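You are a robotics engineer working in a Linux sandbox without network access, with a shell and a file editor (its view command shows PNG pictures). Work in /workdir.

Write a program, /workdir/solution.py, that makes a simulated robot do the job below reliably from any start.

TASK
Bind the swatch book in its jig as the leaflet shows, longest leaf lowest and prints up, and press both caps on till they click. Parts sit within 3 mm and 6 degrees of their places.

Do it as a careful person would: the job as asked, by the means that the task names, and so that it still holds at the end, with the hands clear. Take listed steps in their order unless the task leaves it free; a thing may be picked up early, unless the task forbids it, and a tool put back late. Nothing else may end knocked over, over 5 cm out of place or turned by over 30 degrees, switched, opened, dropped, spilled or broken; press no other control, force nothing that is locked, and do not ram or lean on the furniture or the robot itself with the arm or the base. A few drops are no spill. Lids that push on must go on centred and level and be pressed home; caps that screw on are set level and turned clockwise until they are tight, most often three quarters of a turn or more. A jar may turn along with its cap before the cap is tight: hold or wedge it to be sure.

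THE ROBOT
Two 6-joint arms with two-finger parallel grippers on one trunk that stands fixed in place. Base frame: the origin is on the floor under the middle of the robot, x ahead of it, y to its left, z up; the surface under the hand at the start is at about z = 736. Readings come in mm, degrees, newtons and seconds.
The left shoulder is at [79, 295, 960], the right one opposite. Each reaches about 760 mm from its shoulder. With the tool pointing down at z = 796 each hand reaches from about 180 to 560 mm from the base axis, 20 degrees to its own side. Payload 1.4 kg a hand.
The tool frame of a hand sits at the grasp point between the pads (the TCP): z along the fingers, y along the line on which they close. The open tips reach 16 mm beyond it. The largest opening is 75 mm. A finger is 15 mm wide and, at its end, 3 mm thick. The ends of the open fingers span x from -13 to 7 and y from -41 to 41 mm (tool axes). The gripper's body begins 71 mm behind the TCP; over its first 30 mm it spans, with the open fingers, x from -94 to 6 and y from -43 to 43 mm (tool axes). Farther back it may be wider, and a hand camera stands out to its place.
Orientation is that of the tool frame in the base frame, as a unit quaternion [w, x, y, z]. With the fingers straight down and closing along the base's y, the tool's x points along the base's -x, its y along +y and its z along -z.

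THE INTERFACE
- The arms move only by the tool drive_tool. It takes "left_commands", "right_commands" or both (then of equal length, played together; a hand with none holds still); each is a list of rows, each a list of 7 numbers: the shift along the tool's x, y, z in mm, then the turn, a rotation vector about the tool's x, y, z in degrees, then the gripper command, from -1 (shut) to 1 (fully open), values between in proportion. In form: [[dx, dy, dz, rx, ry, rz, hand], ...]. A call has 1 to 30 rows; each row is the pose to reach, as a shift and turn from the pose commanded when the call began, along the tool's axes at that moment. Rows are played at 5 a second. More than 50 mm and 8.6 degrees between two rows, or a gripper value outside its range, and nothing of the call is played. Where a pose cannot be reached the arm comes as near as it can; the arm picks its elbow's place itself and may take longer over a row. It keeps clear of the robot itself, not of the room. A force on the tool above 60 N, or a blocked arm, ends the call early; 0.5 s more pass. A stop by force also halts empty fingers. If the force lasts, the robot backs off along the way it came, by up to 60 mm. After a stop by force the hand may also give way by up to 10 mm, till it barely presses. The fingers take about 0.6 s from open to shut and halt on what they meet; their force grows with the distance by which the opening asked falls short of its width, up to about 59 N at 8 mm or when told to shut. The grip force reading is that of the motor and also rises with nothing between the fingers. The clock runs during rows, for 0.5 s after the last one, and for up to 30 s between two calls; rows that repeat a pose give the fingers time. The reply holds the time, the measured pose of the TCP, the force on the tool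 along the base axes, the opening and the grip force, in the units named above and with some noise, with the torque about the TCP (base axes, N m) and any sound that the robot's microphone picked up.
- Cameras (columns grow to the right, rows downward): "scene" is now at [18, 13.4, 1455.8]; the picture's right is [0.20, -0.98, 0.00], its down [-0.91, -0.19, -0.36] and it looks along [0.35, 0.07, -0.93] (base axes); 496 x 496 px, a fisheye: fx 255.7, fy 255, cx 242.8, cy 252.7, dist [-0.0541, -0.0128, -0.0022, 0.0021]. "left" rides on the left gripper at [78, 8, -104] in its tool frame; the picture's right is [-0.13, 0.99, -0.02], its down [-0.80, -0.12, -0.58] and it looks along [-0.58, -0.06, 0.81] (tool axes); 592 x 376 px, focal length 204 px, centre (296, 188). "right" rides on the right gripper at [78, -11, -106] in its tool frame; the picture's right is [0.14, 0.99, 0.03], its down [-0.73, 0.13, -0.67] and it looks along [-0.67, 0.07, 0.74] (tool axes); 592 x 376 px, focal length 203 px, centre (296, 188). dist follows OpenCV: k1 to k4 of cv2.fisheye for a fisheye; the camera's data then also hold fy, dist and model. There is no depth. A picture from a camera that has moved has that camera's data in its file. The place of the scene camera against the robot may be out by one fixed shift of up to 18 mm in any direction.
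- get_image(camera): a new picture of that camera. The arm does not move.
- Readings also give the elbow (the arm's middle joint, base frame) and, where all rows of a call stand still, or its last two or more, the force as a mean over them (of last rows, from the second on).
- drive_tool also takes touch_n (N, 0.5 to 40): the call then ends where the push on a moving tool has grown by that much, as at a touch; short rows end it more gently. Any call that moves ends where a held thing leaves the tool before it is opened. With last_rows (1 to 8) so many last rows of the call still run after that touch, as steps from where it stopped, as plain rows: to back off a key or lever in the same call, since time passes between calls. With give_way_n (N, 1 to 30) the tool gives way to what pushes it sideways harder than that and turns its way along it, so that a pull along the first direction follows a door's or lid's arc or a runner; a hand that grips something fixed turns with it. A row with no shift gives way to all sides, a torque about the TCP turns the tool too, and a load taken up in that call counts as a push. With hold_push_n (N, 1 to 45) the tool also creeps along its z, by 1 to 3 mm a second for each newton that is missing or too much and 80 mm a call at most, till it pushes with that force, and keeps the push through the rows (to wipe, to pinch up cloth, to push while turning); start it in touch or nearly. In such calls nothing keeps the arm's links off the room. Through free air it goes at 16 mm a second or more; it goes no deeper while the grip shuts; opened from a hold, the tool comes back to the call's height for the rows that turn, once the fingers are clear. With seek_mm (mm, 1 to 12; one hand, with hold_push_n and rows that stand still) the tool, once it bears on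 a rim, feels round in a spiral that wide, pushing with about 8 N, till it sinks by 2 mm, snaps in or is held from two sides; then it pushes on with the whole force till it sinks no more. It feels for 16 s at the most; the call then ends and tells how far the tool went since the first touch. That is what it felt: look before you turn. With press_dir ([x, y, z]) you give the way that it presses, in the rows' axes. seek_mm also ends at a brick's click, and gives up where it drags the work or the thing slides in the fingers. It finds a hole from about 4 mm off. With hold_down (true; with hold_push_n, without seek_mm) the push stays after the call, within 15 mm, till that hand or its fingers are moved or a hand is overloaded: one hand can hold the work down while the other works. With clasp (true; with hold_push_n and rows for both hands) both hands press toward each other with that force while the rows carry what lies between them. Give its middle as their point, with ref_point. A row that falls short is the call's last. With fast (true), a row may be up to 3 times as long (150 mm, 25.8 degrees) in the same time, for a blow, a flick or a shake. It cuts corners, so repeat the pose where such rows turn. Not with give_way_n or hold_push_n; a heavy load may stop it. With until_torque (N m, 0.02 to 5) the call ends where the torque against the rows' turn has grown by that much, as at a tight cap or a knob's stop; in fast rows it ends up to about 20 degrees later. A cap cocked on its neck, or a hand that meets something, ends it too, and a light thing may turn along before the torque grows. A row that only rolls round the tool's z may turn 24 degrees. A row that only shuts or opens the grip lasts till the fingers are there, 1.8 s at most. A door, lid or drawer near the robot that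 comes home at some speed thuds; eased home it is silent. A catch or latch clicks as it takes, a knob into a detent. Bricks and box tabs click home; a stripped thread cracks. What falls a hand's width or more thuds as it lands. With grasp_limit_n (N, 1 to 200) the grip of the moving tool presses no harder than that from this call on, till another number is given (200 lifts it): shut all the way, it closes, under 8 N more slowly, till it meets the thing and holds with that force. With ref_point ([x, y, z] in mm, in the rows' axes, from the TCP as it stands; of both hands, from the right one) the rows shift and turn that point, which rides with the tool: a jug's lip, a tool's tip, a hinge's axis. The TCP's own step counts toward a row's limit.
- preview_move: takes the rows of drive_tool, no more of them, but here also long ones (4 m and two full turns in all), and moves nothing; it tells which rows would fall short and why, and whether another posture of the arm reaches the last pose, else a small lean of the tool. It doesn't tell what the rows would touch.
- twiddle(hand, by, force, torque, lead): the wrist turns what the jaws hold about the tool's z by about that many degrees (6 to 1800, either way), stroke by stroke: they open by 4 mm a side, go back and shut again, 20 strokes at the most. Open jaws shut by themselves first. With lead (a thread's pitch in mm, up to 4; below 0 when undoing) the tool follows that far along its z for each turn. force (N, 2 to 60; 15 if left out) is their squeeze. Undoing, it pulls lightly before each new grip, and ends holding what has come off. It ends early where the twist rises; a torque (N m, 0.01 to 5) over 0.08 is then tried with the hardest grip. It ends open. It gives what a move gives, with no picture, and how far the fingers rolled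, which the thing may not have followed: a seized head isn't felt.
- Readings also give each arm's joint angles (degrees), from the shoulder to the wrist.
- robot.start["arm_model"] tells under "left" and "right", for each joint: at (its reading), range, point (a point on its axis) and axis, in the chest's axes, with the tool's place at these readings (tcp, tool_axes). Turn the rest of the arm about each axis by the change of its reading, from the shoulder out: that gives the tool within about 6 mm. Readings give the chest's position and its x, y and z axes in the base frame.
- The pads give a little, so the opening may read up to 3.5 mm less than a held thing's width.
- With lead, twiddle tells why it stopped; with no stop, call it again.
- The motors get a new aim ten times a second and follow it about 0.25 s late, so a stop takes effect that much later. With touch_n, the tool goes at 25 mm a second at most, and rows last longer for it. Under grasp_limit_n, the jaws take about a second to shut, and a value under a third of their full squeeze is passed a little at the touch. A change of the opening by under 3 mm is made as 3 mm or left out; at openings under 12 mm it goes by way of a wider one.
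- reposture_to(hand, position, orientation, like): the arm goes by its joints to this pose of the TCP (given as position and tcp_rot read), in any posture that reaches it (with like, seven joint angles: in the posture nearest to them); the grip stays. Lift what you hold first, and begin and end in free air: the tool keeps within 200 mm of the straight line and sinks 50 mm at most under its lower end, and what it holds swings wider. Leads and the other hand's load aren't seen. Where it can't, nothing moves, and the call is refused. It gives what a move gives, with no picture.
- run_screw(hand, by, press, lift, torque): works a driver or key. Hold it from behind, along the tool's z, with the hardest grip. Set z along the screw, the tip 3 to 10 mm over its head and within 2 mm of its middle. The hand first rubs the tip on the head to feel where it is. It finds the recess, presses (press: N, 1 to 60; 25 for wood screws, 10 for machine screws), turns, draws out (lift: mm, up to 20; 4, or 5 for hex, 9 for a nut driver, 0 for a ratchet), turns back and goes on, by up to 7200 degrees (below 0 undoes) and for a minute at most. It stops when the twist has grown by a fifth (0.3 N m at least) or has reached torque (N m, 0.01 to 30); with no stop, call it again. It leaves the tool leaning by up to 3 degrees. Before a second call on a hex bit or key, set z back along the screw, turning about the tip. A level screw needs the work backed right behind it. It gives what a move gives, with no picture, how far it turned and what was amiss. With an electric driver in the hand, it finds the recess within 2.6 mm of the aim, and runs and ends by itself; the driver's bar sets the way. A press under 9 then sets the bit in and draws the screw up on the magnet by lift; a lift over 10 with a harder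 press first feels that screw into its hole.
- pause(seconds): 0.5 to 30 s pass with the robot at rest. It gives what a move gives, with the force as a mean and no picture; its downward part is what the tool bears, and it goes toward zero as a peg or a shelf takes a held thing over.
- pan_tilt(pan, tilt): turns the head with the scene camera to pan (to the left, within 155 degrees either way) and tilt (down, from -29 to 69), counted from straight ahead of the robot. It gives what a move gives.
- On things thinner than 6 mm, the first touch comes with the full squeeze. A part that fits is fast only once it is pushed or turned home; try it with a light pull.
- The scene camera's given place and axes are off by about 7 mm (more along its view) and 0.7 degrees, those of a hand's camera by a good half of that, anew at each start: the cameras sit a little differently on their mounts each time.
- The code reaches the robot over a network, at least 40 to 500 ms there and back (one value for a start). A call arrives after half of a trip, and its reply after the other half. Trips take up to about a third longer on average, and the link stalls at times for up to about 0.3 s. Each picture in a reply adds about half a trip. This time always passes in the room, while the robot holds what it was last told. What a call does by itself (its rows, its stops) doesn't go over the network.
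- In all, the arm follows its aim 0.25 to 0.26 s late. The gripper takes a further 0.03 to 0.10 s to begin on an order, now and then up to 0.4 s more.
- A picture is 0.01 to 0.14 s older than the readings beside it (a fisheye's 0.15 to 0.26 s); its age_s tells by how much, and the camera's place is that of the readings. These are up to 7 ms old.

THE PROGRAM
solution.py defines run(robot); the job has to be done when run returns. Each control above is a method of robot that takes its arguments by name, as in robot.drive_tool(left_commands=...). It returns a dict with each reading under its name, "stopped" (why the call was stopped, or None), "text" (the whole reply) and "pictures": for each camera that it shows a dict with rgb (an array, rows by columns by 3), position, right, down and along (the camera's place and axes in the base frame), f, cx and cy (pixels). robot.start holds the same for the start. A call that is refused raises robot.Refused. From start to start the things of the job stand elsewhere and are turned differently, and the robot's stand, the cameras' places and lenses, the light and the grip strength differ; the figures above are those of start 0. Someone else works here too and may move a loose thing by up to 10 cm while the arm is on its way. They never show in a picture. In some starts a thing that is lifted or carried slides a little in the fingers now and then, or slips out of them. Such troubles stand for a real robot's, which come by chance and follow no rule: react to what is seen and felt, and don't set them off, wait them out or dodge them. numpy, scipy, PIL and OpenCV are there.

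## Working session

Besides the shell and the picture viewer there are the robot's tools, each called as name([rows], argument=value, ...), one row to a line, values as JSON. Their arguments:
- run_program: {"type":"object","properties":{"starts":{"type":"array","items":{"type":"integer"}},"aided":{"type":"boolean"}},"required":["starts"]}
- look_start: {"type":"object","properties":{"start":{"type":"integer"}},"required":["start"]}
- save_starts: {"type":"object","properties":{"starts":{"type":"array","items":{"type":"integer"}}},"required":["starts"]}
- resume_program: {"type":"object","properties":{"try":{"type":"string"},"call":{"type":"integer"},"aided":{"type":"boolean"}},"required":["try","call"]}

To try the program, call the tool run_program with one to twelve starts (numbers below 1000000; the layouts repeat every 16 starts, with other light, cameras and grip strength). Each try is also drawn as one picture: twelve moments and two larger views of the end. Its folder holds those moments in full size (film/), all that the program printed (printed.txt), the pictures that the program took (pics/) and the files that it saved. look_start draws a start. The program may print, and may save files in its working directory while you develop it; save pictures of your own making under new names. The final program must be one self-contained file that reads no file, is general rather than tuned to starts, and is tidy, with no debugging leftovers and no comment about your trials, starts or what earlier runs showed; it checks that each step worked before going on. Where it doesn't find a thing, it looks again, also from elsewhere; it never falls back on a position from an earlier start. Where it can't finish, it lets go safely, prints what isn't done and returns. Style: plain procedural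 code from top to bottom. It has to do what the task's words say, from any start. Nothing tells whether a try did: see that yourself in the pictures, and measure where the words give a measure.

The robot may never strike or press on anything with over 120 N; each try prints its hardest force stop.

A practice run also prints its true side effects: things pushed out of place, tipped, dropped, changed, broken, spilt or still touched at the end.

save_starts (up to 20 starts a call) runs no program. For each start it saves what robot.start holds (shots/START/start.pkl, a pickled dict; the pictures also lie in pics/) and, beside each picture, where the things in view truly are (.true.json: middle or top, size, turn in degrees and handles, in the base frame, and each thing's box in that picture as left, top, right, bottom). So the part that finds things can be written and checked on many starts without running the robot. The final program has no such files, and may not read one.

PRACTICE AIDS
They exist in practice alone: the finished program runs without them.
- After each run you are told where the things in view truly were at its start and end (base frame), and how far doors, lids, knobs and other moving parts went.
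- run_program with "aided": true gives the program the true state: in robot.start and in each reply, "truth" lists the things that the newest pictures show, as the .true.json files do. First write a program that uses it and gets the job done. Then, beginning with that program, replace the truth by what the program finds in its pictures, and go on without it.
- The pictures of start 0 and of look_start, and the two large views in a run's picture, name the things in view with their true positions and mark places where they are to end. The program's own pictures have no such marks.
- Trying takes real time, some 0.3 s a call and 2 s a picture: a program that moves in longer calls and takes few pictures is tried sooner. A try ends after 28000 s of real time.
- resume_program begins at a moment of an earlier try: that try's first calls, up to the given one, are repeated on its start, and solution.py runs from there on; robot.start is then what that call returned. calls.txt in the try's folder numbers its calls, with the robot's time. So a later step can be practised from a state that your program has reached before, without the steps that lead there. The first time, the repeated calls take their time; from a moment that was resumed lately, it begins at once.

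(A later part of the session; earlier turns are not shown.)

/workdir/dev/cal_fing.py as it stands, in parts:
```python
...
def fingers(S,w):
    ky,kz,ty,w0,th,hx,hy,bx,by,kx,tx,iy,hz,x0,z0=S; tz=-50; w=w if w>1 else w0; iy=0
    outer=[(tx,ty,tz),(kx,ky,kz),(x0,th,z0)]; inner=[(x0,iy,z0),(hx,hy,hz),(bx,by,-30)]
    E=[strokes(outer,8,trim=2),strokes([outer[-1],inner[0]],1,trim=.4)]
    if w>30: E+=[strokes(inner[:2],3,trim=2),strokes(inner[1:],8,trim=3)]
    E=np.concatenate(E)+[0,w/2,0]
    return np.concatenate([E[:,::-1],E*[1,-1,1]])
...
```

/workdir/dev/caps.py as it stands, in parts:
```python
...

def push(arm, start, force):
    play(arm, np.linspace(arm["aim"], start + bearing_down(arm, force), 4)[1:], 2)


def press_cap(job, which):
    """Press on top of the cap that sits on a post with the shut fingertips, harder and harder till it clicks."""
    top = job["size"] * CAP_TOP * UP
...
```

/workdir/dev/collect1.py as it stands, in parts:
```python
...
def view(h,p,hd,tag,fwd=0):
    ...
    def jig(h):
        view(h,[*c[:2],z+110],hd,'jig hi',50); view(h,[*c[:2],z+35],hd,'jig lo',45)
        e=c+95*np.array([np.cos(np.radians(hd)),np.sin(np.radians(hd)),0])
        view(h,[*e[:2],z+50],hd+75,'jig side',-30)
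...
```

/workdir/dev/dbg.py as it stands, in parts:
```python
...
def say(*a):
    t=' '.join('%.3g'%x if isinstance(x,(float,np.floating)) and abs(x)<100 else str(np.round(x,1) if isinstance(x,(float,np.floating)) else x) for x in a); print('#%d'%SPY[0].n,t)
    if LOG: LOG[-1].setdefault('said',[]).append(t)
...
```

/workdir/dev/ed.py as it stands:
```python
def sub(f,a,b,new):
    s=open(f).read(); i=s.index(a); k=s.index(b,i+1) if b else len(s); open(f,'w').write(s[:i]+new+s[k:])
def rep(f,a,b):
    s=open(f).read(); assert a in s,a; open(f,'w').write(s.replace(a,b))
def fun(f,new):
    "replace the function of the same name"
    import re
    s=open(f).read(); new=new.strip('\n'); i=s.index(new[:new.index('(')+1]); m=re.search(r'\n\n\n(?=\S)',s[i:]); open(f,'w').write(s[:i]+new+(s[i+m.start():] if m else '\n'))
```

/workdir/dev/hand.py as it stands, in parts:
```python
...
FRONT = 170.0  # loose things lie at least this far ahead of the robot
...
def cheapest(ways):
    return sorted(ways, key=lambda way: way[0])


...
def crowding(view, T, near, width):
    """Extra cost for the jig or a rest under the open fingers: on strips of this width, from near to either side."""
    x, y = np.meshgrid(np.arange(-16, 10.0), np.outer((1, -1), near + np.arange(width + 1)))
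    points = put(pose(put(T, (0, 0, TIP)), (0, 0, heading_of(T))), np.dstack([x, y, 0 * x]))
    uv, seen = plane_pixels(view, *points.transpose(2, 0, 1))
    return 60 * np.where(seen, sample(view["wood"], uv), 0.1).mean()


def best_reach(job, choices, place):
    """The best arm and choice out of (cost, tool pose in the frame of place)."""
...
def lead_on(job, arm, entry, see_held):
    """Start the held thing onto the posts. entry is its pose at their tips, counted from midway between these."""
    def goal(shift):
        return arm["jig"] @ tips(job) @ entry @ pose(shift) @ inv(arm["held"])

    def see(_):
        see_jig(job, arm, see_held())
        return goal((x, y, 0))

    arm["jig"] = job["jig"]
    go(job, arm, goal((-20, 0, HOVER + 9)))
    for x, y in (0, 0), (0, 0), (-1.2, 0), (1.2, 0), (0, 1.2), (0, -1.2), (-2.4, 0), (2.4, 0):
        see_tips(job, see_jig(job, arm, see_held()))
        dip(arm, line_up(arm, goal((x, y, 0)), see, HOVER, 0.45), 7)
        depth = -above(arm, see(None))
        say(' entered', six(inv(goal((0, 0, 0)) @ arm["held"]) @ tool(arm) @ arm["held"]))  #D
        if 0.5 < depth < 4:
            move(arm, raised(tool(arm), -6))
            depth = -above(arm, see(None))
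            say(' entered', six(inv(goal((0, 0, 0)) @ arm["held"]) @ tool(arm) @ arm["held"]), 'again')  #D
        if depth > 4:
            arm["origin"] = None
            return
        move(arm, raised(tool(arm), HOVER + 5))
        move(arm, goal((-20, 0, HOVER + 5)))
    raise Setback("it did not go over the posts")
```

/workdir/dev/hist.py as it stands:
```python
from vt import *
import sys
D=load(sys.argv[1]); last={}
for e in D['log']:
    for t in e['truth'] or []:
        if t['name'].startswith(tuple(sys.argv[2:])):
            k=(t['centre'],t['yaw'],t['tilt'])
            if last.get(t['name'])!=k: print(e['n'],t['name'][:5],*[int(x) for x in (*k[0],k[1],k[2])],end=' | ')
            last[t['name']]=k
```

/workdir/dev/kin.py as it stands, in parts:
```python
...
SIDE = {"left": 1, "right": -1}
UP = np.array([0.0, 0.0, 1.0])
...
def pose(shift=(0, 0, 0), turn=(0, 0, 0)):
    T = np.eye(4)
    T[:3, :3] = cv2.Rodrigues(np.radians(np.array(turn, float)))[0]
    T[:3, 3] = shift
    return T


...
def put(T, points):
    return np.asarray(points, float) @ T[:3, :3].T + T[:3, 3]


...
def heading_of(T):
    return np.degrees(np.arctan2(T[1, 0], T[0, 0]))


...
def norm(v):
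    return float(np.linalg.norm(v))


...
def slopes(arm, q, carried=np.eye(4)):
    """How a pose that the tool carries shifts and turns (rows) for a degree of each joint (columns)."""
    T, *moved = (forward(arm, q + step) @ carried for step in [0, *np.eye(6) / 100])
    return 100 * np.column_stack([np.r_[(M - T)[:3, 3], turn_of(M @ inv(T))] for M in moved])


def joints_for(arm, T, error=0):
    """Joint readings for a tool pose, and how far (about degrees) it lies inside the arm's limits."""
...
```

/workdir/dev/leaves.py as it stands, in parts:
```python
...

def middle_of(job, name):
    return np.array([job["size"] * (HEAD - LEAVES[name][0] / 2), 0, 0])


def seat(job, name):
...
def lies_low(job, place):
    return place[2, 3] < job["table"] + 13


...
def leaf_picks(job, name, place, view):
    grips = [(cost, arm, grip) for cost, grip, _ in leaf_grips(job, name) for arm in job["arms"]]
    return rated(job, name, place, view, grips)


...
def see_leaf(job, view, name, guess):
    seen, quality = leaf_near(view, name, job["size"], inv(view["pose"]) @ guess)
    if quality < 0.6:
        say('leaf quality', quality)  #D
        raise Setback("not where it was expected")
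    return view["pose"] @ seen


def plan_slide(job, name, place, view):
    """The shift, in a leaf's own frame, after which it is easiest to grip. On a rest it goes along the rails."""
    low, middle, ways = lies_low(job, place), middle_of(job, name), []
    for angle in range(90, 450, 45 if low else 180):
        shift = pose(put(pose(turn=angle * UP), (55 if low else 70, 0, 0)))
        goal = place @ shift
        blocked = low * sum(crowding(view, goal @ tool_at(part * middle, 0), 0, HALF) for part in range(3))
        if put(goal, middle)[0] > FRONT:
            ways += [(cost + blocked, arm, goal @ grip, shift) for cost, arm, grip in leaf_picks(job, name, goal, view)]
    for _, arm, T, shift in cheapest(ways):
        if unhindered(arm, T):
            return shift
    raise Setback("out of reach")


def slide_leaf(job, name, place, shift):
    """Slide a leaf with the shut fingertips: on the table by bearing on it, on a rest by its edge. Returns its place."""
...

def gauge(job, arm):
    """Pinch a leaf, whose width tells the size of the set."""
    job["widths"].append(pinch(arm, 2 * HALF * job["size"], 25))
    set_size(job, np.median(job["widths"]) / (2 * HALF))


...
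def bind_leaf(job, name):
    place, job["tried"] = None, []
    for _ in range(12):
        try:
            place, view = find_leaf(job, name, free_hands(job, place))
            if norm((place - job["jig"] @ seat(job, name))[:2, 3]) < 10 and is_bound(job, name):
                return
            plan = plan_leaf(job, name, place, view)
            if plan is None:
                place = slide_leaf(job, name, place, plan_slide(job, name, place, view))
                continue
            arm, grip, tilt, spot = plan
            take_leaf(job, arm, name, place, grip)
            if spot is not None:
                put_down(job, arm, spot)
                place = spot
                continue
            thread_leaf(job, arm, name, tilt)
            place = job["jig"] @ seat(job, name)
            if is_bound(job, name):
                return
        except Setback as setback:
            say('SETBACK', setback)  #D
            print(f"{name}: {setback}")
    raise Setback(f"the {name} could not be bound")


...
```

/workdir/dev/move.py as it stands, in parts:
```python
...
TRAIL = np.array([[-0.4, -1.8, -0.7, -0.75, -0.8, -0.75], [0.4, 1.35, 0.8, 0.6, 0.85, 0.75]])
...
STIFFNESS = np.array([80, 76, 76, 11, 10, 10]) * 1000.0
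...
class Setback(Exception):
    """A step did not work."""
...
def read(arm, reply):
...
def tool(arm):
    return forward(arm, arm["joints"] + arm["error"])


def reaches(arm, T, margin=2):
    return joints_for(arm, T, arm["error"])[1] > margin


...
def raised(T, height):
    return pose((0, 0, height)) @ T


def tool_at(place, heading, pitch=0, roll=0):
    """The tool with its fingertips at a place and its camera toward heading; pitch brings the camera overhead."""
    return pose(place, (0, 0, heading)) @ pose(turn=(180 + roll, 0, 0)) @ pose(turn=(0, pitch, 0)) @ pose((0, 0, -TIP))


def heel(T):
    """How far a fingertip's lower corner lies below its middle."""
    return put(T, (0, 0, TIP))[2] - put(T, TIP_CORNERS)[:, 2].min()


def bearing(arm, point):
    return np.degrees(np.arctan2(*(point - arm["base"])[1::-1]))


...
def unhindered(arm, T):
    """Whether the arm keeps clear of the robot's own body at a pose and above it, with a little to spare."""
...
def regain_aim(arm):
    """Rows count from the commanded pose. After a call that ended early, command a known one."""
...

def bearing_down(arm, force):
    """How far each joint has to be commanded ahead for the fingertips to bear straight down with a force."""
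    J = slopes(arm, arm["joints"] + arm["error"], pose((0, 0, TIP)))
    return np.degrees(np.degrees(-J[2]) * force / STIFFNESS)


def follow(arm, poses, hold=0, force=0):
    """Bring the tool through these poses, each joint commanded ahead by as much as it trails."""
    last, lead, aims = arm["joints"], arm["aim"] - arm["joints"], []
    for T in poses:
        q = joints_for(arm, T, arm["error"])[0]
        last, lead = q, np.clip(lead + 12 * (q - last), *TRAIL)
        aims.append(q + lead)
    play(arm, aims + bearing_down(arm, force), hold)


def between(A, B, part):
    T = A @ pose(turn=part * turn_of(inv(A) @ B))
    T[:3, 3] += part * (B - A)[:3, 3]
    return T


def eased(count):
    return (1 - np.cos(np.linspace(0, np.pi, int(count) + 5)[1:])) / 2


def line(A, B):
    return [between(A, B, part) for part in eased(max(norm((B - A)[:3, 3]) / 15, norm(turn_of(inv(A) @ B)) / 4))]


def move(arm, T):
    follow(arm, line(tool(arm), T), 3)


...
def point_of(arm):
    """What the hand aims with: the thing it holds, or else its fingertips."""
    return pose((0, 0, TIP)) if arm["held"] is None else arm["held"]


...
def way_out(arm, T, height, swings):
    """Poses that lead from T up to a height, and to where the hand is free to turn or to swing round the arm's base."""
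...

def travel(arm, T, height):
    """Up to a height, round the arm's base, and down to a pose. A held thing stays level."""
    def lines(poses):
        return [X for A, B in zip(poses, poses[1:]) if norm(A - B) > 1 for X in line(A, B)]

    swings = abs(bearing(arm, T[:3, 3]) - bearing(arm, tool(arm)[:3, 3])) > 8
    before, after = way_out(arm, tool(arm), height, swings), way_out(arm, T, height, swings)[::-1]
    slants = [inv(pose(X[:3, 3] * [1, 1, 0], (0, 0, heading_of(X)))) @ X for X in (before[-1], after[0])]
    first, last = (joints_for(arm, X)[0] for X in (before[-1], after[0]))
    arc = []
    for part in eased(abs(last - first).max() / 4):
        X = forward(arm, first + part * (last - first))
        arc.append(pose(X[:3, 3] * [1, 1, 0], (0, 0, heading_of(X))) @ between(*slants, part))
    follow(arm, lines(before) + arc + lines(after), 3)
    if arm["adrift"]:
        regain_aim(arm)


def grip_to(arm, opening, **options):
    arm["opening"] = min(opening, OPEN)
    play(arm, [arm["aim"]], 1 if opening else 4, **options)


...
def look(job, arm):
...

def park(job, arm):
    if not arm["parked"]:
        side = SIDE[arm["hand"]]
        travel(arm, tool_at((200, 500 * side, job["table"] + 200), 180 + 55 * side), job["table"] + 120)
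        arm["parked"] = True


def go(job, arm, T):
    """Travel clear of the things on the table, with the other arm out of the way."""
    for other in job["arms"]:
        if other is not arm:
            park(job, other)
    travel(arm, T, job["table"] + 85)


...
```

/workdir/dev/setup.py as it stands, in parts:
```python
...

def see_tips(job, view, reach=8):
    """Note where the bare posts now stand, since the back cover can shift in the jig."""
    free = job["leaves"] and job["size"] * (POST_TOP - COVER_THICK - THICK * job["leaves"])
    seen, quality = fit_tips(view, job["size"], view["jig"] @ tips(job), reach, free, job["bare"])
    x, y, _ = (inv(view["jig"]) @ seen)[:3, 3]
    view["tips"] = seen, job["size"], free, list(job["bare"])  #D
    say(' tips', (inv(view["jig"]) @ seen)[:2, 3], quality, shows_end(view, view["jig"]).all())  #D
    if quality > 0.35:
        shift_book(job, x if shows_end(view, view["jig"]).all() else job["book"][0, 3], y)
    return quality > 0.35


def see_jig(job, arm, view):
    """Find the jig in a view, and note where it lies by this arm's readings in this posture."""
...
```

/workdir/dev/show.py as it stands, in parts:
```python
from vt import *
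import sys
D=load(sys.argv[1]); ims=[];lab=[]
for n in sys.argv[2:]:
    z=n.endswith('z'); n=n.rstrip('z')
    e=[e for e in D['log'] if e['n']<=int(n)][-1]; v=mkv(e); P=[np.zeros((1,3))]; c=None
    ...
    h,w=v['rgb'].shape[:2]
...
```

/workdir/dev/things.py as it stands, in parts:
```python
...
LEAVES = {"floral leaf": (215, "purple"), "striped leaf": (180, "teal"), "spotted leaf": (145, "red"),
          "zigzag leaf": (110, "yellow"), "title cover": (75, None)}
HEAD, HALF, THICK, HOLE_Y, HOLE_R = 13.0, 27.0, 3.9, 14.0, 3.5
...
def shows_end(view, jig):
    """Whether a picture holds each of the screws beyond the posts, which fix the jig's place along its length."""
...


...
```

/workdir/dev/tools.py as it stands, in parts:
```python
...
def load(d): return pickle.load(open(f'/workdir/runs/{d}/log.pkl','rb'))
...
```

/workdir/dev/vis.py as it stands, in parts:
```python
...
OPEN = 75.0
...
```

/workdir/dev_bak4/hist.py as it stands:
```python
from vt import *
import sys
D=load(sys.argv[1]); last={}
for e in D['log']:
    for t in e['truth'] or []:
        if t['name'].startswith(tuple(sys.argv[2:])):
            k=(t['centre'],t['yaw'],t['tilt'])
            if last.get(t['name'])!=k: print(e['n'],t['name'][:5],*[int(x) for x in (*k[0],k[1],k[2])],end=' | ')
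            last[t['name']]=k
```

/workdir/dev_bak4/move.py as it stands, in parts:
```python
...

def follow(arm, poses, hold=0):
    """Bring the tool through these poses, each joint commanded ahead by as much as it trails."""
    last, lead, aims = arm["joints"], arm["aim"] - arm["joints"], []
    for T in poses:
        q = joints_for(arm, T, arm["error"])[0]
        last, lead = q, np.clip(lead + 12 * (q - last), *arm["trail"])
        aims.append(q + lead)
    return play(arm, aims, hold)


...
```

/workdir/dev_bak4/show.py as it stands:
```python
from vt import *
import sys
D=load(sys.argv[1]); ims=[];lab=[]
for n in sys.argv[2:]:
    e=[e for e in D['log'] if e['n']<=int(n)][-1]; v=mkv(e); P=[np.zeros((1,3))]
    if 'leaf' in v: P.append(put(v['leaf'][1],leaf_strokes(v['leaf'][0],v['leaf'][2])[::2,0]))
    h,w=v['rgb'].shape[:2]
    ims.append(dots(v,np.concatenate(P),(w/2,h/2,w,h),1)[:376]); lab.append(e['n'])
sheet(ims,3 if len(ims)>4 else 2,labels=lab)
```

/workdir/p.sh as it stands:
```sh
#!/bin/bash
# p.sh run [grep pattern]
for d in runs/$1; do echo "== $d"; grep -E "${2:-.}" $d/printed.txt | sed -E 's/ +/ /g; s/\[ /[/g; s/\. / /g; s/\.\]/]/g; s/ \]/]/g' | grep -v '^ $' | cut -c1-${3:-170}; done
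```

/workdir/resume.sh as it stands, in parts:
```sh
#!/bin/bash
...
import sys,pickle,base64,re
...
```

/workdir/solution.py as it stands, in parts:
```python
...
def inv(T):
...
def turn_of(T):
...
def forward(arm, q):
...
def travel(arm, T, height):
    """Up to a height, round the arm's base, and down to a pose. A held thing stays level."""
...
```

```bash
cd /workdir; ./p.sh '040*' '' 150 | sed -n '21,200p' | grep -vE 'hover' | head -48; ./p.sh '040*' '^#(6[6-9][0-9]|70[0-9]) ' 120
```

```text
#76 high -1.22 [0.6 1.5 1 -0.6 -0.4 -0.1] 1.3 0.5
#77 width 50.4 51.5
#79 held [-0.1 -1 1.8 -0.6 -0.6 1.1]
#92 found title cover 0.981 [344.8 91.4 761.4 -0.3 0.1 124.9]
#95 take left [-24.7 0 12.8 179.8 0 7.9] 1 [345.3 87.8 760.3 -0.8 0.1 125]
#134 high 1.87 [5.6 -1.4 -1.3 2.5 2.3 0.3] 0.5 2.5
#196 high 1.72 [8.6 -2.3 -0.9 1.9 3.4 0.1] 0.5 3.43
#196 SETBACK the fingers did not get into place
title cover: the fingers did not get into place
#198 found title cover 0.981 [343.7 89.3 761 -0.7 0.2 124.6]
#201 take left [-32.7 0 13.5 179.3 0 15.7] 1 [343.5 87.1 761 -0.7 0.2 124.7]
#261 high 7.89 [44.3 -11.4 0.6 5.3 14.3 0.5] 0.5 2.5
#350 high 3.2 [17.9 -4.3 0.2 3.6 5.9 0.7] 0.5 4
#350 SETBACK the fingers did not get into place
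title cover: the fingers did not get into place
#352 found title cover 1 [343.4 90.1 762.1 -0.8 0.2 124.8]
#355 take left [-24.7 0 12.8 179.8 0 7.9] 1 [344.8 88.6 760.2 -0.9 -0.3 125.1]
#444 high 3.23 [23.6 -6.3 -0.9 4 7.2 0.3] 0.5 2.5
#496 high 2.56 [13.1 -3.8 -1.2 2.9 5 -0.2] 0.5 4
#496 SETBACK the fingers did not get into place
title cover: the fingers did not get into place
#498 found title cover 1 [342.8 90.3 761.3 -0.6 0.2 124.7]
#501 spots 218
#505 take left [-42.7 0 13.5 179.3 0 15.7] 1 [344.4 90 761.2 -0.9 -0.3 125]
#548 high 0.942 [0.2 0.3 -0.8 1.7 1.5 -0.1] 0.5 2.5
#549 width 50.4 51.5
#551 held [-0.4 0.1 -1.4 -1.1 1.4 0.2]
#554 tips [92.46 -0.02] 0.708 False
#637 entered [21.5 32.1 6.4 10.9 -6.6 0.5]
#638 REPLY ['left hand out of reach, approached as far as the arm can: row 1 (row 1: joint 4 at its end (1 is at the shoulder); short by 12.0 mm and 0
#638 SETBACK the arm fell short
title cover: the arm fell short
#647 found title cover 1 [344.2 91 762.3 -0.7 0.3 125.8]
#650 spots 216
#654 take left [-34.1 0 14 178.5 0 23.5] 1 [345.5 91.4 761.6 -1.2 -0.3 126.2]
#659 high -0.545 [1.4 -0.9 0.9 0.2 -0.6 -0.1] 0.5 2.5
#660 width 50.4 51.4
#662 held [-1.2 0.2 1.7 -0.1 -1.5 0.3]
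#665 tips [93.46 0.18] 0.684 False
#679 entered [-1 -1.4 -0.6 -1.3 0.4 0]
#681 entered [1.8 -1.1 -0.6 -1.7 -1.1 -0.1] again
#684 tips [93.46 0.18] 0.544 False
#699 entered [-0.5 -0.4 -0.5 -1 -0.3 -0.1]
#702 tips [93.66 0.18] 0.572 False
#712 entered [-1.4 -1.1 -0.3 -2 -0.1 0]
#715 tips [94.26 0.38] 0.499 False
#726 entered [1 0.1 -0.4 -1.1 -1 -0]
#729 tips [94.66 0.18] 0.512 False
== runs/040_start1601
#660 width 50.4 51.4
#662 held [-1.2 0.2 1.7 -0.1 -1.5 0.3]
#665 tips [93.46 0.18] 0.684 False
#670 hover [-3.5 -0.9 6.7 -0.5 1.1 -0.1] taps 2 elbow 59
#674 hover [-1.1 -2.2 8.2 -1.3 0.4 0.1] taps 3 elbow 59
#677 hover [-1.7 -2.9 7.8 -1.5 0.6 0.1] taps 2 elbow 59
#679 entered [-1 -1.4 -0.6 -1.3 0.4 0]
#681 entered [1.8 -1.1 -0.6 -1.7 -1.1 -0.1] again
#684 tips [93.46 0.18] 0.544 False
#690 hover [-4.6 -0.2 7.4 -0.9 1.1 -0.1] taps 3 elbow 61
#695 hover [-2.1 -3.8 9.3 -2 0.2 -0.1] taps 4 elbow 61
#697 hover [-1.7 -3.2 9.2 -1.8 0.4 -0.1] taps 1 elbow 61
#699 entered [-0.5 -0.4 -0.5 -1 -0.3 -0.1]
#702 tips [93.66 0.18] 0.572 False
#708 hover [-3.8 -0.1 5.6 -1 1 -0.3] taps 3 elbow 62
```

```bash
cd /workdir/dev; python3 -W ignore show.py 040_start1601 665z 679z 835z 847z 1139z 1145z
```

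```text
(no output)
```

View /workdir/pics/a.png

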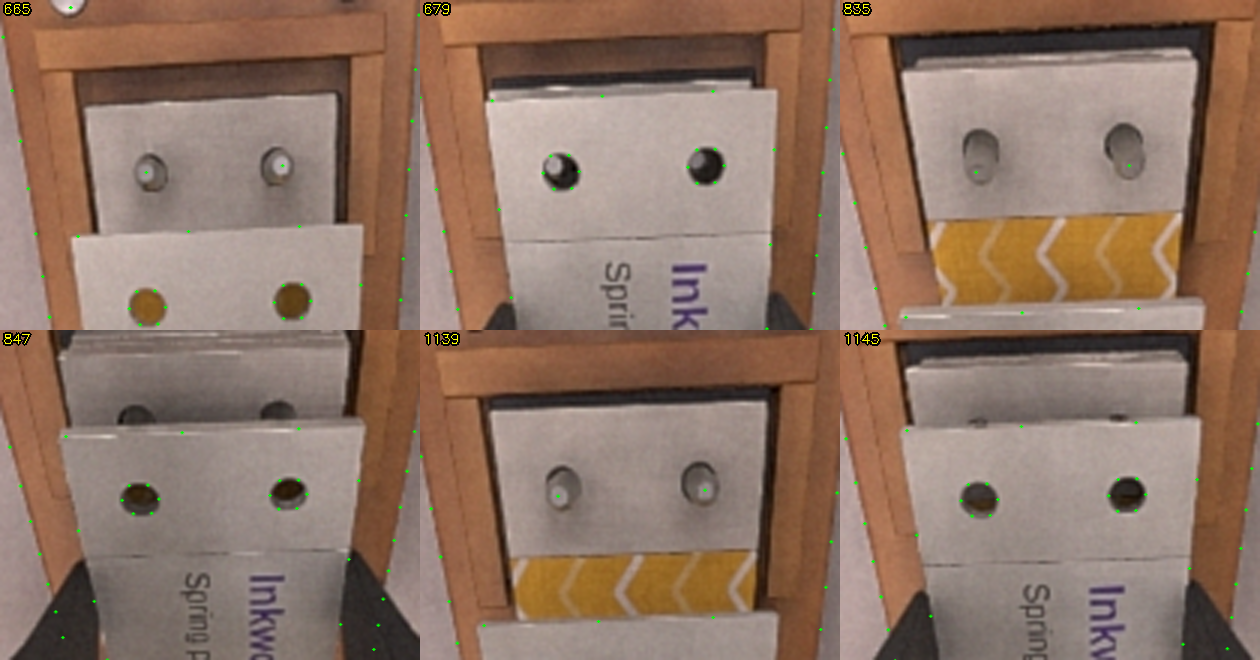

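```bash
cd /workdir/dev; cat > t_x.py <<'E'
from vt import *
np.set_printoptions(precision=2,suppress=True,linewidth=150)
D=load('040_start1601')
for t in D['taps']:
    if 95<t[0]<125 or 555<t[0]<566: print(t[0],t[1][0],'q',t[2][3:],'need',t[3][3:],'kick',t[4][3:],'moved',(t[6]-t[2]))
j=pickle.loads(D['ckpt']['title cover']); print(j['arms'][0]['kick'], j['book'][:3,3],j['home'])
E
python3 -W ignore t_x.py; cd ..; sed -n '90,100p' runs/040_start1601/calls.txt | tr '\n' ';'; grep -n repost runs/040_start1601/calls.txt; ./p.sh '040*' '^#(9[5-9]|1[0-3][0-9]) ' 120;  ./p.sh '038*' '^#(9[5-9]|1[0-2][0-9]) ' 120
```

```text
99 l q [52.5  -2.35 15.25] need [0.58 0.56 0.  ] kick [2.53 2.37 0.  ] moved [ 0.13  0.03 -1.01  1.51  0.95 -0.05]
103 l q [52.61 -2.25 15.5 ] need [ 0.6   0.34 -0.  ] kick [2.35 1.73 0.  ] moved [ 0.07  0.01 -0.57  1.32  0.75 -0.  ]
107 l q [52.3  -2.12 15.27] need [0.6  0.26 0.  ] kick [2.14 1.36 0.  ] moved [ 0.16  0.1  -0.66  1.1   0.62 -0.07]
108 l q [53.4 -1.5 15.2] need [0.37 0.   0.51] kick [1.47 0.   2.27] moved [-0.01 -0.   -0.13  0.97  0.1   0.7 ]
109 l q [54.37 -1.4  15.9 ] need [-0.48 -0.   -0.  ] kick [-2.18  0.    0.  ] moved [ 0.   -0.03  0.02  0.24 -0.    0.1 ]
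110 l q [54.61 -1.4  16.  ] need [-0.6 -0.  -0. ] kick [-2.64  0.    0.  ] moved [ 0.    0.   -0.01  0.08 -0.    0.  ]
111 l q [54.69 -1.4  16.  ] need [-0.6 -0.  -0. ] kick [-2.85  0.    0.  ] moved [-0.01  0.    0.03  0.13  0.1  -0.  ]
112 l q [54.82 -1.3  16.  ] need [-0.6 -0.2 -0. ] kick [-3.06 -2.09  0.  ] moved [ 0.   -0.01 -0.01 -0.1  -0.    0.  ]
113 l q [54.72 -1.3  16.  ] need [-0.6  -0.19 -0.  ] kick [-3.1  -2.21  0.  ] moved [-0.   -0.    0.02  0.13  0.   -0.  ]
114 l q [54.85 -1.3  16.  ] need [-0.6 -0.2 -0. ] kick [-3.1  -2.29  0.  ] moved [ 0.04  0.01 -0.24 -0.04 -0.02  0.01]
116 l q [54.71 -1.34 15.98] need [-0.45 -0.22 -0.  ] kick [-2.81 -2.34  0.  ] moved [-0.01  0.07 -0.09  0.2  -0.06  0.02]
117 l q [54.92 -1.4  16.  ] need [-0.58 -0.17 -0.  ] kick [-3.05 -2.23  0.  ] moved [ 0.01 -0.03  0.05  0.07 -0.01  0.  ]
118 l q [54.98 -1.41 16.  ] need [-0.6 -0.  -0. ] kick [-3.1  0.   0. ] moved [ 0.    0.05 -0.07  0.29  0.   -0.  ]
119 l q [55.27 -1.41 16.  ] need [-0.6 -0.  -0. ] kick [-3.1  0.   0. ] moved [ 0.06 -0.05  0.07 -0.09  0.11 -0.  ]
120 l q [55.18 -1.29 16.  ] need [-0.6 -0.  -0. ] kick [-3.1  0.   0. ] moved [-0.01  0.04 -0.06 -0.09  0.01 -0.  ]
121 l q [55.09 -1.28 16.  ] need [-0.6 -0.  -0. ] kick [-3.1  0.   0. ] moved [-0.01 -0.05  0.02  0.45  0.   -0.  ]
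122 l q [55.54 -1.28 15.99] need [-0.6  -0.17 -0.  ] kick [-3.1  -2.23  0.  ] moved [-0.02 -0.03  0.05 -0.13 -0.04  0.01]
123 l q [55.42 -1.32 16.  ] need [-0.6  -0.18 -0.  ] kick [-3.1  -2.25  0.  ] moved [ 0.04  0.05 -0.08  0.19  0.13 -0.01]
558 l q [74.5  -9.33 54.35] need [0.6  0.6  0.35] kick [1.9  1.9  1.41] moved [-0.    0.32 -3.14  1.86  0.82  0.25]
559 l q [76.36 -8.51 54.61] need [ 0.6  -0.11  0.  ] kick [ 1.9  -2.13  0.  ] moved [ 0.    0.09 -0.18  2.13  0.1  -0.  ]
560 l q [78.49 -8.41 54.6 ] need [-0.12 -0.19  0.14] kick [-2.14 -2.29  1.05] moved [0.01 0.02 0.03 1.33 0.   0.2 ]
561 l q [79.81 -8.41 54.8 ] need [-0.6  -0.18 -0.  ] kick [-3.1  -2.25  0.  ] moved [-0.04 -0.01 -0.    1.11 -0.09 -0.  ]
562 l q [80.92 -8.49 54.8 ] need [-0.6 -0.2 -0. ] kick [-3.1  -2.29  0.  ] moved [ 0.02 -0.08  0.08  0.87 -0.01  0.01]
563 l q [81.79 -8.5  54.8 ] need [-0.6  -0.12 -0.  ] kick [-3.1  -2.15  0.  ] moved [ 0.01  0.05 -0.01  0.92 -0.01  0.1 ]
564 l q [82.71 -8.51 54.9 ] need [-0.6 -0.1 -0. ] kick [-3.1  -2.09  0.  ] moved [ 0.04  0.04 -0.07  1.01  0.03 -0.01]
565 l q [83.72 -8.48 54.89] need [-0.6 -0.  -0. ] kick [-3.1  0.   0. ] moved [-0.01 -0.08  0.09  0.77  0.07  0.01]
[[1.25 1.25 1.25 1.23 1.69 1.4 ]
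 [1.25 1.25 1.25 1.36 1.25 1.26]] [90.86  0.18  0.  ] [np.float64(90.70959275090726), np.float64(-0.26193220325668726), np.float64(-0.14367824656104441)]
90 213.7 s get_image;91 220.7 s drive_tool;92 227.4 s drive_tool;93 227.6 s get_image;94 236.2 s drive_tool;95 241.7 s drive_tool;96 241.9 s get_image;97 249.8 s drive_tool;98 256.6 s drive_tool;99 258.3 s drive_tool;100 258.5 s get_image;302:302 702.1 s reposture_to
923:923 1705.7 s reposture_to
1406:1406 2520.7 s reposture_to
== runs/040_start1601
#95 take left [-24.7 0 12.8 179.8 0 7.9] 1 [345.3 87.8 760.3 -0.8 0.1 125]
#99 hover [-9.9 4.8 -20.1 -0.2 -2.9 -0.3] taps 1 elbow 82
#103 hover [-10.5 4.4 -18.4 -0.2 -2.7 0.1] taps 1 elbow 82
#114 hover [-10.8 4 -19.2 -0.2 -2.9 -0.3] taps 7 elbow 82
#123 hover [-6.7 2 -22.8 1.2 -1.9 0.4] taps 7 elbow 82
#132 hover [-3.6 1 -23.3 1.4 -1.1 0.4] taps 7 elbow 82
#134 high 1.87 [5.6 -1.4 -1.3 2.5 2.3 0.3] 0.5 2.5
== runs/038_start1601
#96 found title cover 0.981 [343.1 89.4 761.1 -0.9 -0.2 124.3]
#99 take left [-24.7 0 12.8 179.8 0 7.9] 1 [343.5 85.9 760.1 -0.8 0.2 124.6]
#102 hover [-5.1 1.4 -13.3 -0.4 -2.2 0.1] taps 0 elbow 85
#104 high 0.136 [0 -0.5 -0.1 0.3 -0.5 0.3] 0.5 2.5
#105 width 50.4 51.5
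#107 held [0.1 0.1 0.7 0 -0.7 0.3]
#110 tips [85.06 0.39] 0.45 False
#116 hover [3.4 -2.3 6.1 -1.3 0.5 -0.1] taps 3 elbow 72
#120 hover [-0.7 -2.2 4.3 -0.8 1.8 -0.1] taps 3 elbow 72
#124 hover [-1.5 -2.1 4 -1 2.1 0.1] taps 3 elbow 72
#126 entered [-0.3 -0.9 -5.4 -0.3 1.6 0.2]
#128 down -2.34
```

```bash
cd /workdir/dev; python3 -W ignore show.py 040_start1601 3 7 12 22; sed -n '286,300p' ../runs/040_start1601/calls.txt | tr '\n' ';'; cat > t_x.py <<'E'
from vt import *
exec(open('hand.py').read()); exec(open('leaves.py').read())
np.set_printoptions(precision=1,suppress=True,linewidth=150)
D=load('040_start1601'); job=D['job']; arm=job['arms'][1]; print(arm['error'])
P=[625.5,-226.1,782.6,-0.7,-0.5,-82.6]; place=pose(P[:3],P[3:]); print(middle_of(job,'title cover'))
for turn in 0,180:
  for roll in range(-50,51,10):
    T=place@tool_at((-23.3,37.7,-7),turn,0,roll); q,r=joints_for(arm,T,arm['error'])
    if r>0: print(turn,roll,q,round(r,1),joints_for(arm,raised(T,55),arm['error']))
for e in D['log'][:4]: print(e['n'],e.get('joints'),e['pose'][:3,3])
E
python3 -W ignore t_x.py
```

```text
286 649.7 s drive_tool;287 651.2 s drive_tool;288 651.4 s get_image;289 654.0 s drive_tool;290 660.9 s drive_tool;291 667.6 s drive_tool;292 668.8 s drive_tool;293 669.0 s get_image;294 674.4 s drive_tool;295 678.6 s drive_tool;296 682.6 s drive_tool;297 683.8 s drive_tool;298 686.7 s drive_tool;299 693.5 s drive_tool;300 700.2 s drive_tool;[ 0.2 -1.1 -0.1 -1.  -0.6 -0.6]
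[-23.3   0.    0. ]
0 20 [ 14.5  75.4  33.2  54.1   3.8 -82.8] 2.4 (array([ 14.5,  78.8,  13.9,  70. ,   3.8, -82.8]), np.float64(-0.5275228004387978))
0 30 [ 14.9  62.   64.3  26.5   5.  -83.2] 16.4 (array([ 14.9,  57.3,  60.2,  35.2,   5. , -83.2]), np.float64(13.862887050039149))
0 40 [ 15.3  56.7  81.3   4.7   6.3 -83.7] 28.9 (array([ 15.3,  50.4,  79.3,  13. ,   6.3, -83.7]), np.float64(27.28427659588461))
0 50 [ 15.6  55.5  92.9 -15.7   7.5 -84.6] 33.4 (array([ 15.6,  47.8,  92.6,  -7.6,   7.5, -84.6]), np.float64(33.40392370158477))
180 -50 [  4.9  54.6  94.7 -16.8  -0.7  88.5] 29.5 (array([ 4.9, 46.8, 94.3, -8.6, -0.7, 88.5]), np.float64(29.511310585171515))
180 -40 [ 5.1 55.6 83.3  3.5 -0.2 88.4] 29.6 (array([ 5.1, 49.3, 81.2, 11.9, -0.2, 88.4]), np.float64(28.85758949795138))
180 -30 [ 5.2 60.7 66.7 25.1  0.2 88.4] 17.9 (array([ 5.2, 55.9, 62.7, 33.8,  0.2, 88.4]), np.float64(15.349858638800526))
180 -20 [ 5.3 72.7 38.3 51.4  0.7 88.5] 3.9 (array([ 5.3, 72.9, 25.4, 64.1,  0.7, 88.5]), np.float64(0.8633454143933932))
3 None [  54.2   -6.  1458.2]
7 [  18.8   62.6   36.9   72.1   15.9 -107.2] [ 631.4 -241.6 1014.2]
12 [ 5.2 75.8 20.3 68.3 -0.4 86.1] [ 602.1 -123.5  936.2]
22 [  19.4   57.9   46.3   68.    16.1 -107.9] [ 621.8 -238.7 1012.2]
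```

View /workdir/pics/a.png

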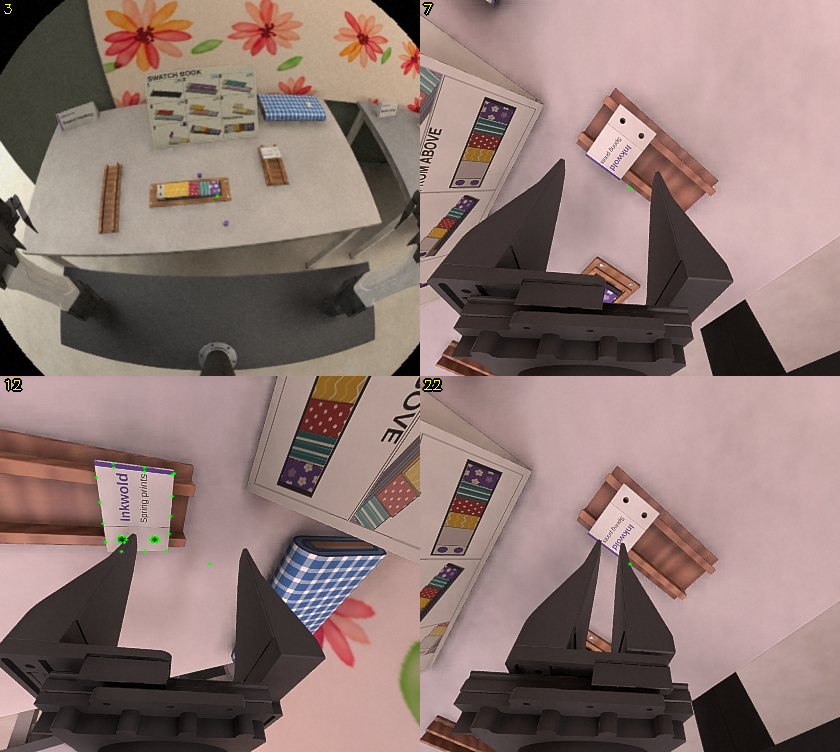

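```bash
cd /workdir/dev; cat > t_x.py <<'E'
from vt import *
exec(open('hand.py').read()); exec(open('leaves.py').read())
import vt
np.set_printoptions(precision=1,suppress=True,linewidth=150)
D=load('040_start1601'); job=D['job']; arm=job['arms'][1]; arm['hitches']=[]
P=[625.5,-226.1,782.6,-0.7,-0.5,-82.6]; place=pose(P[:3],P[3:])
T=raised(place@pose([-23.3,29.9,6.6],[0,-173.9,-46.6]),55)
six=lambda D:np.r_[D[:3,3],turn_of(D)]
e=D['log'][2]; print(e.get('said'))
print(joints_for(arm,T,arm['error']),six(inv(T)@forward(arm,e['joints']+arm['error'])))
arm['joints']=arm['aim']=D['log'][1]['joints']; arm['adrift']=False
def play(arm,aims,hold): 
    print(len(aims))
    for i,a in enumerate(aims):
        if i%4==0 or i==len(aims)-1: print(i,a)
vt.play=play
travel(arm,T,job['table']+85)
E
python3 -W ignore t_x.py; grep -n "def forward" -A7 ../solution.py | head -3; head -c 1500 ../runs/040_start1601/printed.txt | grep -a slide
```

```text
['slide [ -23.3   29.9    6.6    0.  -173.9  -46.6] [ -0. -70.   0.   0.   0.   0.] [ 621.  -222.2  784.2   -0.1   -0.9  -82.3] [ 5.23 75.8  20.33 68.33 -0.37 86.06]', "REPLY ['stopped in row 14 (right hand): the arm was blocked; the commanded pose is now the measured one']", 'SETBACK stopped in row 14 (right hand): the arm was blocked; the commanded pose is now the measured one']
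(array([ 5.2, 55.9, 62.7, 33.8,  0.3, 88.4]), np.float64(15.338595266172206)) [ 2.  -6.7  1.4 12.   1.3 -2.2]
56
0 [  18.8   64.2   35.8   73.    16.3 -106.2]
4 [  18.4   74.1   16.1   85.    17.4 -101.2]
8 [ 18.   76.2  13.2  90.7  17.4 -90.1]
12 [ 16.8  77.2  13.2  96.2  14.4 -74.8]
16 [ 14.6  78.3  13.2 101.3   9.7 -57.7]
20 [ 11.5  79.2  13.2 104.    2.1 -40. ]
24 [  7.9  79.8  13.2 101.7  -7.2 -20.6]
28 [  4.4  79.5  13.2  95.6 -15.7   2.2]
32 [  2.2  76.4  13.2  84.9 -19.7  28. ]
36 [  2.6  77.   13.2  73.5 -15.8  51.9]
40 [ 3.5 59.9 49.3 47.6 -9.8 69.8]
44 [ 4.7 55.5 59.3 37.8 -3.8 81.5]
48 [ 5.4 54.2 62.7 34.   0.2 87.8]
52 [ 5.6 54.2 63.3 33.3  1.1 89.2]
55 [ 5.6 55.2 63.5 33.1  1.1 89.2]
65:def forward(arm, q):
66-    T = pose(arm["base"], (0, 0, q[0])) @ pose((arm["offset"], 0, 0), (0, q[1], 0))
67-    T = T @ pose((0, 0, arm["upper"]), (0, q[2] - arm["bend"], 0))
#12 slide [ -23.3   29.9    6.6    0.  -173.9  -46.6] [ -0. -70.   0.   0.   0.   0.] [ 621.  -222.2  784.2   -0.1   -0.9  -82.3] [ 5.23 75.8  20.33 68.33 -0.37 86.06]
```

```bash
cd /workdir/dev; cat > /tmp/e.py <<'E'
from ed import *
rep('move.py','''    swings = abs(bearing(arm, T[:3, 3]) - bearing(arm, tool(arm)[:3, 3])) > 8
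''','''    swings = abs(bearing(arm, T[:3, 3]) - bearing(arm, tool(arm)[:3, 3])) > 8
    swings |= not all(reaches(arm, raised(between(tool(arm), T, part), 30), 0) for part in (0.25, 0.5, 0.75))
''')
fun('move.py','''
def route(arm, T, height, swings):
    """Poses that lead up to a height, round the arm's base, and down to T. A held thing stays level."""
    def lines(poses):
        return [X for A, B in zip(poses, poses[1:]) if norm(A - B) > 1 for X in line(A, B)]

    before, after = way_out(arm, tool(arm), height, swings), way_out(arm, T, height, swings)[::-1]
    slants = [inv(pose(X[:3, 3] * [1, 1, 0], (0, 0, heading_of(X)))) @ X for X in (before[-1], after[0])]
    first, last = (joints_for(arm, X)[0] for X in (before[-1], after[0]))
    arc = []
    for part in eased(abs(last - first).max() / 4):
        X = forward(arm, first + part * (last - first))
        arc.append(pose(X[:3, 3] * [1, 1, 0], (0, 0, heading_of(X))) @ between(*slants, part))
    return lines(before) + arc + lines(after)


def travel(arm, T, height):
    """Go to a pose, with the arm drawn in on the way if that leads far round its base or beyond its reach."""
    way = route(arm, T, height, abs(bearing(arm, T[:3, 3]) - bearing(arm, tool(arm)[:3, 3])) > 8)
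    follow(arm, way if all(reaches(arm, X, 0) for X in way) else route(arm, T, height, True), 3)
    lag = arm["aim"] - arm["joints"]
    if arm["adrift"] or abs(lag - np.clip(lag, *TRAIL)).max() > 1:
        say('REGAIN', arm['hand'], arm['adrift'], lag)  #D
        regain_aim(arm)
'''.replace('def route(','def travel(',1))
rep('move.py','def travel(arm, T, height, swings):','def route(arm, T, height, swings):')
fun('move.py','''
def park(job, arm):
    """Put an arm aside, commanded to just where it rests, as a stop of the other arm would leave it."""
    if not arm["parked"]:
        side = SIDE[arm["hand"]]
        travel(arm, tool_at((200, 500 * side, job["table"] + 200), 180 + 55 * side), job["table"] + 120)
        play(arm, [arm["joints"]])
        arm["parked"] = True
''')
# tips
rep('setup.py','x if shows_end(view, view["jig"]).all() else','x if anchored or shows_end(view, view["jig"]).all() else')
rep('setup.py','''def see_tips(job, view, reach=8):
    """Note where the bare posts now stand, since the back cover can shift in the jig."""''','''def see_tips(job, view, reach=8, anchored=False):
    """Note where the bare posts now stand, since the back cover can shift in the jig.

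    Along the jig that takes a view of its end, unless one from close by has just anchored it."""''')
rep('hand.py','''    for x, y in (0, 0), (0, 0), (-1.2, 0), (1.2, 0), (0, 1.2), (0, -1.2), (-2.4, 0), (2.4, 0):
        see_tips(job, see_jig(job, arm, see_held()))''','''    for misses, (x, y) in enumerate([(0, 0), (0, 0), (-1.2, 0), (1.2, 0), (0, 1.2), (0, -1.2), (-2.4, 0), (2.4, 0)]):
        see_tips(job, see_jig(job, arm, see_held()), anchored=misses > 0)''')
# slide
sub('leaves.py','def plan_slide(','def gauge(','''def pushes(job, name, place, view):
    """(fingertips' place, shift) in a leaf's frame of pushes after which it can be gripped, the best first.

    On a rest it goes along the rails."""
    low, middle, ways = lies_low(job, place), middle_of(job, name), []
    margins = job["size"] * np.array([LEAVES[name][0] / 2, HALF, 0]) + 15
    for direction in np.array([(0, 1, 0), (0, -1, 0)] + [(1, 0, 0), (-1, 0, 0)] * int(low)):
        point, goal = middle - direction * margins - (THICK + 2) * UP, place @ pose(PUSH * direction)
        blocked = crowding(view, place @ tool_at(point, 0), 0, 10)
        blocked += sum(crowding(view, goal @ tool_at(part * middle, 0), 0, HALF - 6) for part in range(3))
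        picks = leaf_picks(job, name, goal, view) if put(goal, middle)[0] > FRONT - 25 else []
        ways += first(1, ((cost + low * blocked, point, (PUSH + 10) * direction) for cost, arm, grip in picks
                          if unhindered(arm, goal @ grip)))
    say('pushes', [(round(w[0]), w[2]) for w in ways])  #D
    return [way[1:] for way in cheapest(ways)]


def push_leaf(job, name, place, view):
    """Push a leaf that can't be gripped where it lies by its edge, with the shut fingers. Returns its new place."""
    for point, shift in pushes(job, name, place, view)[:1]:
        choices = itertools.product(range(-180, 180, 30), range(-30, 31, 15), range(-50, 51, 10))
        arm, touch = best_reach(job, [(abs(pitch) / 8 + abs(roll) / 20 + abs(put(pose(turn=-turn * UP), shift)[0]) / 20,
                                       tool_at(point, turn, pitch, roll)) for turn, pitch, roll in choices], place)
        grip_to(arm, OPEN)
        go(job, arm, raised(place @ touch, 55))
        place = see_leaf(job, look(job, arm), name, place)
        T = raised(place @ touch, heel(touch))
        say('slide', six(touch), shift, six(place), arm['joints'])  #D
        grip_to(arm, 0)
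        move(arm, T)
        shift = place[:3, :3] @ shift * [1, 1, 0]
        follow(arm, line(T, pose(shift) @ T), 3)
        say('slid', look(job, arm)['n'], arm['force'], six(inv(pose(shift) @ T) @ tool(arm)))  #D
        move(arm, pose(45 * UP - shift / 6) @ tool(arm))
        return pose(shift) @ place
    raise Setback("out of reach")


''')
rep('leaves.py','slide_leaf(job, name, place, plan_slide(job, name, place, view))','push_leaf(job, name, place, view)')
rep('leaves.py','\n\n\ndef middle_of','\nPUSH = 58.0  # a leaf that lies out of reach or hemmed in is pushed this far\n\n\ndef middle_of')
# no bearing down while following
sub('move.py','def bearing_down(','def follow(','')
rep('move.py','hold=0, force=0):','hold=0):'); rep('move.py','aims + bearing_down(arm, force)','aims')
fun('caps.py','''
def push(arm, start, force):
    """Bear straight down with the fingertips: each joint is commanded as far from start as its torque takes."""
    J = slopes(arm, arm["joints"] + arm["error"], point_of(arm))
    play(arm, np.linspace(arm["aim"], start + np.degrees(np.degrees(-J[2]) * force / STIFFNESS), 4)[1:], 2)
''')
rep('caps.py','push(arm','bear_down(arm')
E
PYTHONPATH=$PYTHONPATH:. python3 /tmp/e.py; cd ..; ./resume.sh 037_start1618 zig; python3 dev/lint.py
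```

```text
['479']
unused {'find_posts', 'find_jig', 'new_arm', 'calibrate'}
long [472, 498, 539, 1101, 1232, 1274, 1286, 1353, 1581, 1595, 1737, 1763] 1800 lines
```

resume_program(try="037_start1618", call=479, aided=true)

```text
start 1618: the program ran to its end; ended at 1240 s after 649 calls; force stops 0; side effects: none; picture: runs/041_start1618/film.png
truly, at the start (base frame, mm): floral swatch leaf middle [289.0, 464.0, 757.0], turned -73.0 degrees; striped swatch leaf middle [372.0, -198.0, 759.0], turned 75.0 degrees; spotted swatch leaf middle [375.0, 491.0, 754.0], turned -72.0 degrees; zigzag swatch leaf middle [202.0, 438.0, 750.0], turned -75.0 degrees; title cover middle [465.0, -223.0, 759.0], turned 68.0 degrees; post cap middle [443.0, 72.0, 744.0], turned -15.0 degrees; post cap middle [281.0, 13.0, 744.0], turned 123.0 degrees; short leaf rest middle [417.0, -210.0, 747.0], turned -105.0 degrees; long leaf rest middle [346.0, 455.0, 746.0], turned -108.0 degrees; back cover middle [371.0, 123.0, 760.0], turned -83.0 degrees
truly, at the end (base frame, mm): floral swatch leaf middle [371.0, 126.0, 750.0], turned -83.0 degrees; striped swatch leaf middle [368.0, 143.0, 754.0], turned -83.0 degrees; spotted swatch leaf middle [366.0, 161.0, 758.0], turned -83.0 degrees; zigzag swatch leaf middle [365.0, 179.0, 762.0], turned -84.0 degrees; title cover middle [362.0, 196.0, 766.0], turned -84.0 degrees; post cap middle [374.0, 222.0, 776.0], turned -75.0 degrees; post cap middle [345.0, 219.0, 776.0], turned 153.0 degrees; long leaf rest middle [350.0, 456.0, 746.0], turned -110.0 degrees; short leaf rest middle [416.0, -210.0, 747.0], turned -105.0 degrees
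```

```bash
cd /workdir/dev; python3 -W ignore score.py '041*'; python3 -W ignore hist.py 041_start1618 long zig | cut -c1-900; cd ..; echo; ./p.sh '041*' | head -24; ./p.sh '041*' REGAIN;  ./resume.sh 037_start1601 title
```

```text
041_start1618 L2 BOUND  #643 setbacks []  dips 4 picks 6/6 
     1.5,-0.4,0 1.1,0.5,0 1.5,0.3,0 1.9,-0.9,-1 1.5,0.0,-1 caps [6.0, 6.0] moved {'long ': 1, 'short': 0, 'back ': 0}
4 zigza 198 439 741 -69 6 | 4 long  350 455 746 -109 0 | 64 zigza 171 483 739 -62 0 | 64 long  350 456 746 -110 0 | 73 zigza 170 483 739 -62 0 | 218 zigza 169 484 768 -63 1 | 229 zigza 252 118 739 -98 0 | 273 zigza 252 118 768 -98 0 | 275 zigza 363 159 794 -84 2 | 278 zigza 365 178 783 -83 0 | 281 zigza 364 179 771 -83 0 | 283 zigza 365 178 764 -84 2 | 287 zigza 365 179 762 -84 0 | 

== runs/041_start1618
#0 CHECKPOINT zigzag leaf
#4 scene zigzag leaf [(0.89, array([222., 367])), (0.77, array([202., 485])), (0.61, array([217., 340])), (0.53, array([282., 396])), (0.49, array([145., 375]))]
#12 found zigzag leaf 0.984 [169.1 492.2 746.9 -0.7 -3.6 111.5]
#50 pushes [(68, array([68., 0., 0]))]
#60 slide [-113.5 -4.1 9.3 -119.3 -119.3 -15.7] [68 0 0] [175.5 490.4 746.8 -2.1 -5 111.5] [25.02 16.02 134.77 40.04 -2.51 4.97]
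#64 slid 64 [-2.3, -5.3, 3.8] [1.5 -2.1 2.3 0.8 0.4 -0.1]
#73 found zigzag leaf 0.959 [140.3 532.2 746.6 0.5 -0.5 117.7]
#200 spots 228
#210 take left [-38.6 -0 12.6 -0 -175 -0] 0.984 [132.6 535.4 744.3 1.6 -1.2 117.6]
#213 hover [-7.5 -7.1 -11 2.1 -2.3 0.4] taps 0 elbow 139
#215 high 0.243 [-0 1 -0.2 0.2 0.2 0.2] 0.5 2.5
#216 width 53.6 54.9
#218 held [0.1 -0 0.3 0.1 -0.2 -0]
#229 found zigzag leaf 1 [255.9 153.4 743.1 -0.8 0.7 81.4]
#261 take left [-17.3 0 12.7 179.3 -0 -15.7] 1 [258.1 152.8 743.2 -1 0 81.5]
#266 hover [-7.6 6.5 -9 -2 -1.2 0.6] taps 2 elbow 140
#268 hover [-6.9 8.7 -9.2 -2.4 -1 0.7] taps 1 elbow 140
#270 high 0.392 [-0.2 0.8 -0.4 -0.4 0.3 0.3] 0.5 2.5
#271 width 53.6 54.9
#273 held [-0 0.2 0.1 -0.2 0.3 0.7]
#275 tips [96.93 0.2] 0.7 True
#279 hover [-1 -0.4 3.1 -0.5 1.5 0.3] taps 1 elbow 122
#281 entered [-0 0.3 -7.4 -1.2 3.4 1]
== runs/041_start1618
#293 REGAIN right False [-0.59 1.87 -1.92 1.22 1.02 -0.64]
['281']
```

resume_program(try="037_start1601", call=281, aided=true)

```text
start 1601: the program ran to its end; ended at 1359 s after 289 calls; force stops 0; side effects: none; picture: runs/042_start1601/film.png
truly, at the start (base frame, mm): floral swatch leaf middle [445.0, 367.0, 772.0], turned -82.0 degrees; striped swatch leaf middle [531.0, -214.0, 771.0], turned 94.0 degrees; spotted swatch leaf middle [536.0, 379.0, 772.0], turned -82.0 degrees; zigzag swatch leaf middle [354.0, 354.0, 772.0], turned -82.0 degrees; title cover middle [616.0, -205.0, 771.0], turned 96.0 degrees; post cap middle [529.0, 51.0, 755.0], turned 79.0 degrees; post cap middle [348.0, -33.0, 755.0], turned -95.0 degrees; long leaf rest middle [445.0, 367.0, 759.0], turned -82.0 degrees; short leaf rest middle [574.0, -211.0, 759.0], turned -86.0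 degrees
truly, at the end (base frame, mm): floral swatch leaf middle [467.0, 83.0, 761.0], turned -85.0 degrees; striped swatch leaf middle [466.0, 100.0, 765.0], turned -85.0 degrees; spotted swatch leaf middle [465.0, 116.0, 769.0], turned -85.0 degrees; zigzag swatch leaf middle [463.0, 133.0, 772.0], turned -85.0 degrees; title cover middle [405.0, 149.0, 756.0], turned -86.0 degrees; long leaf rest middle [451.0, 368.0, 759.0], turned -82.0 degrees
```

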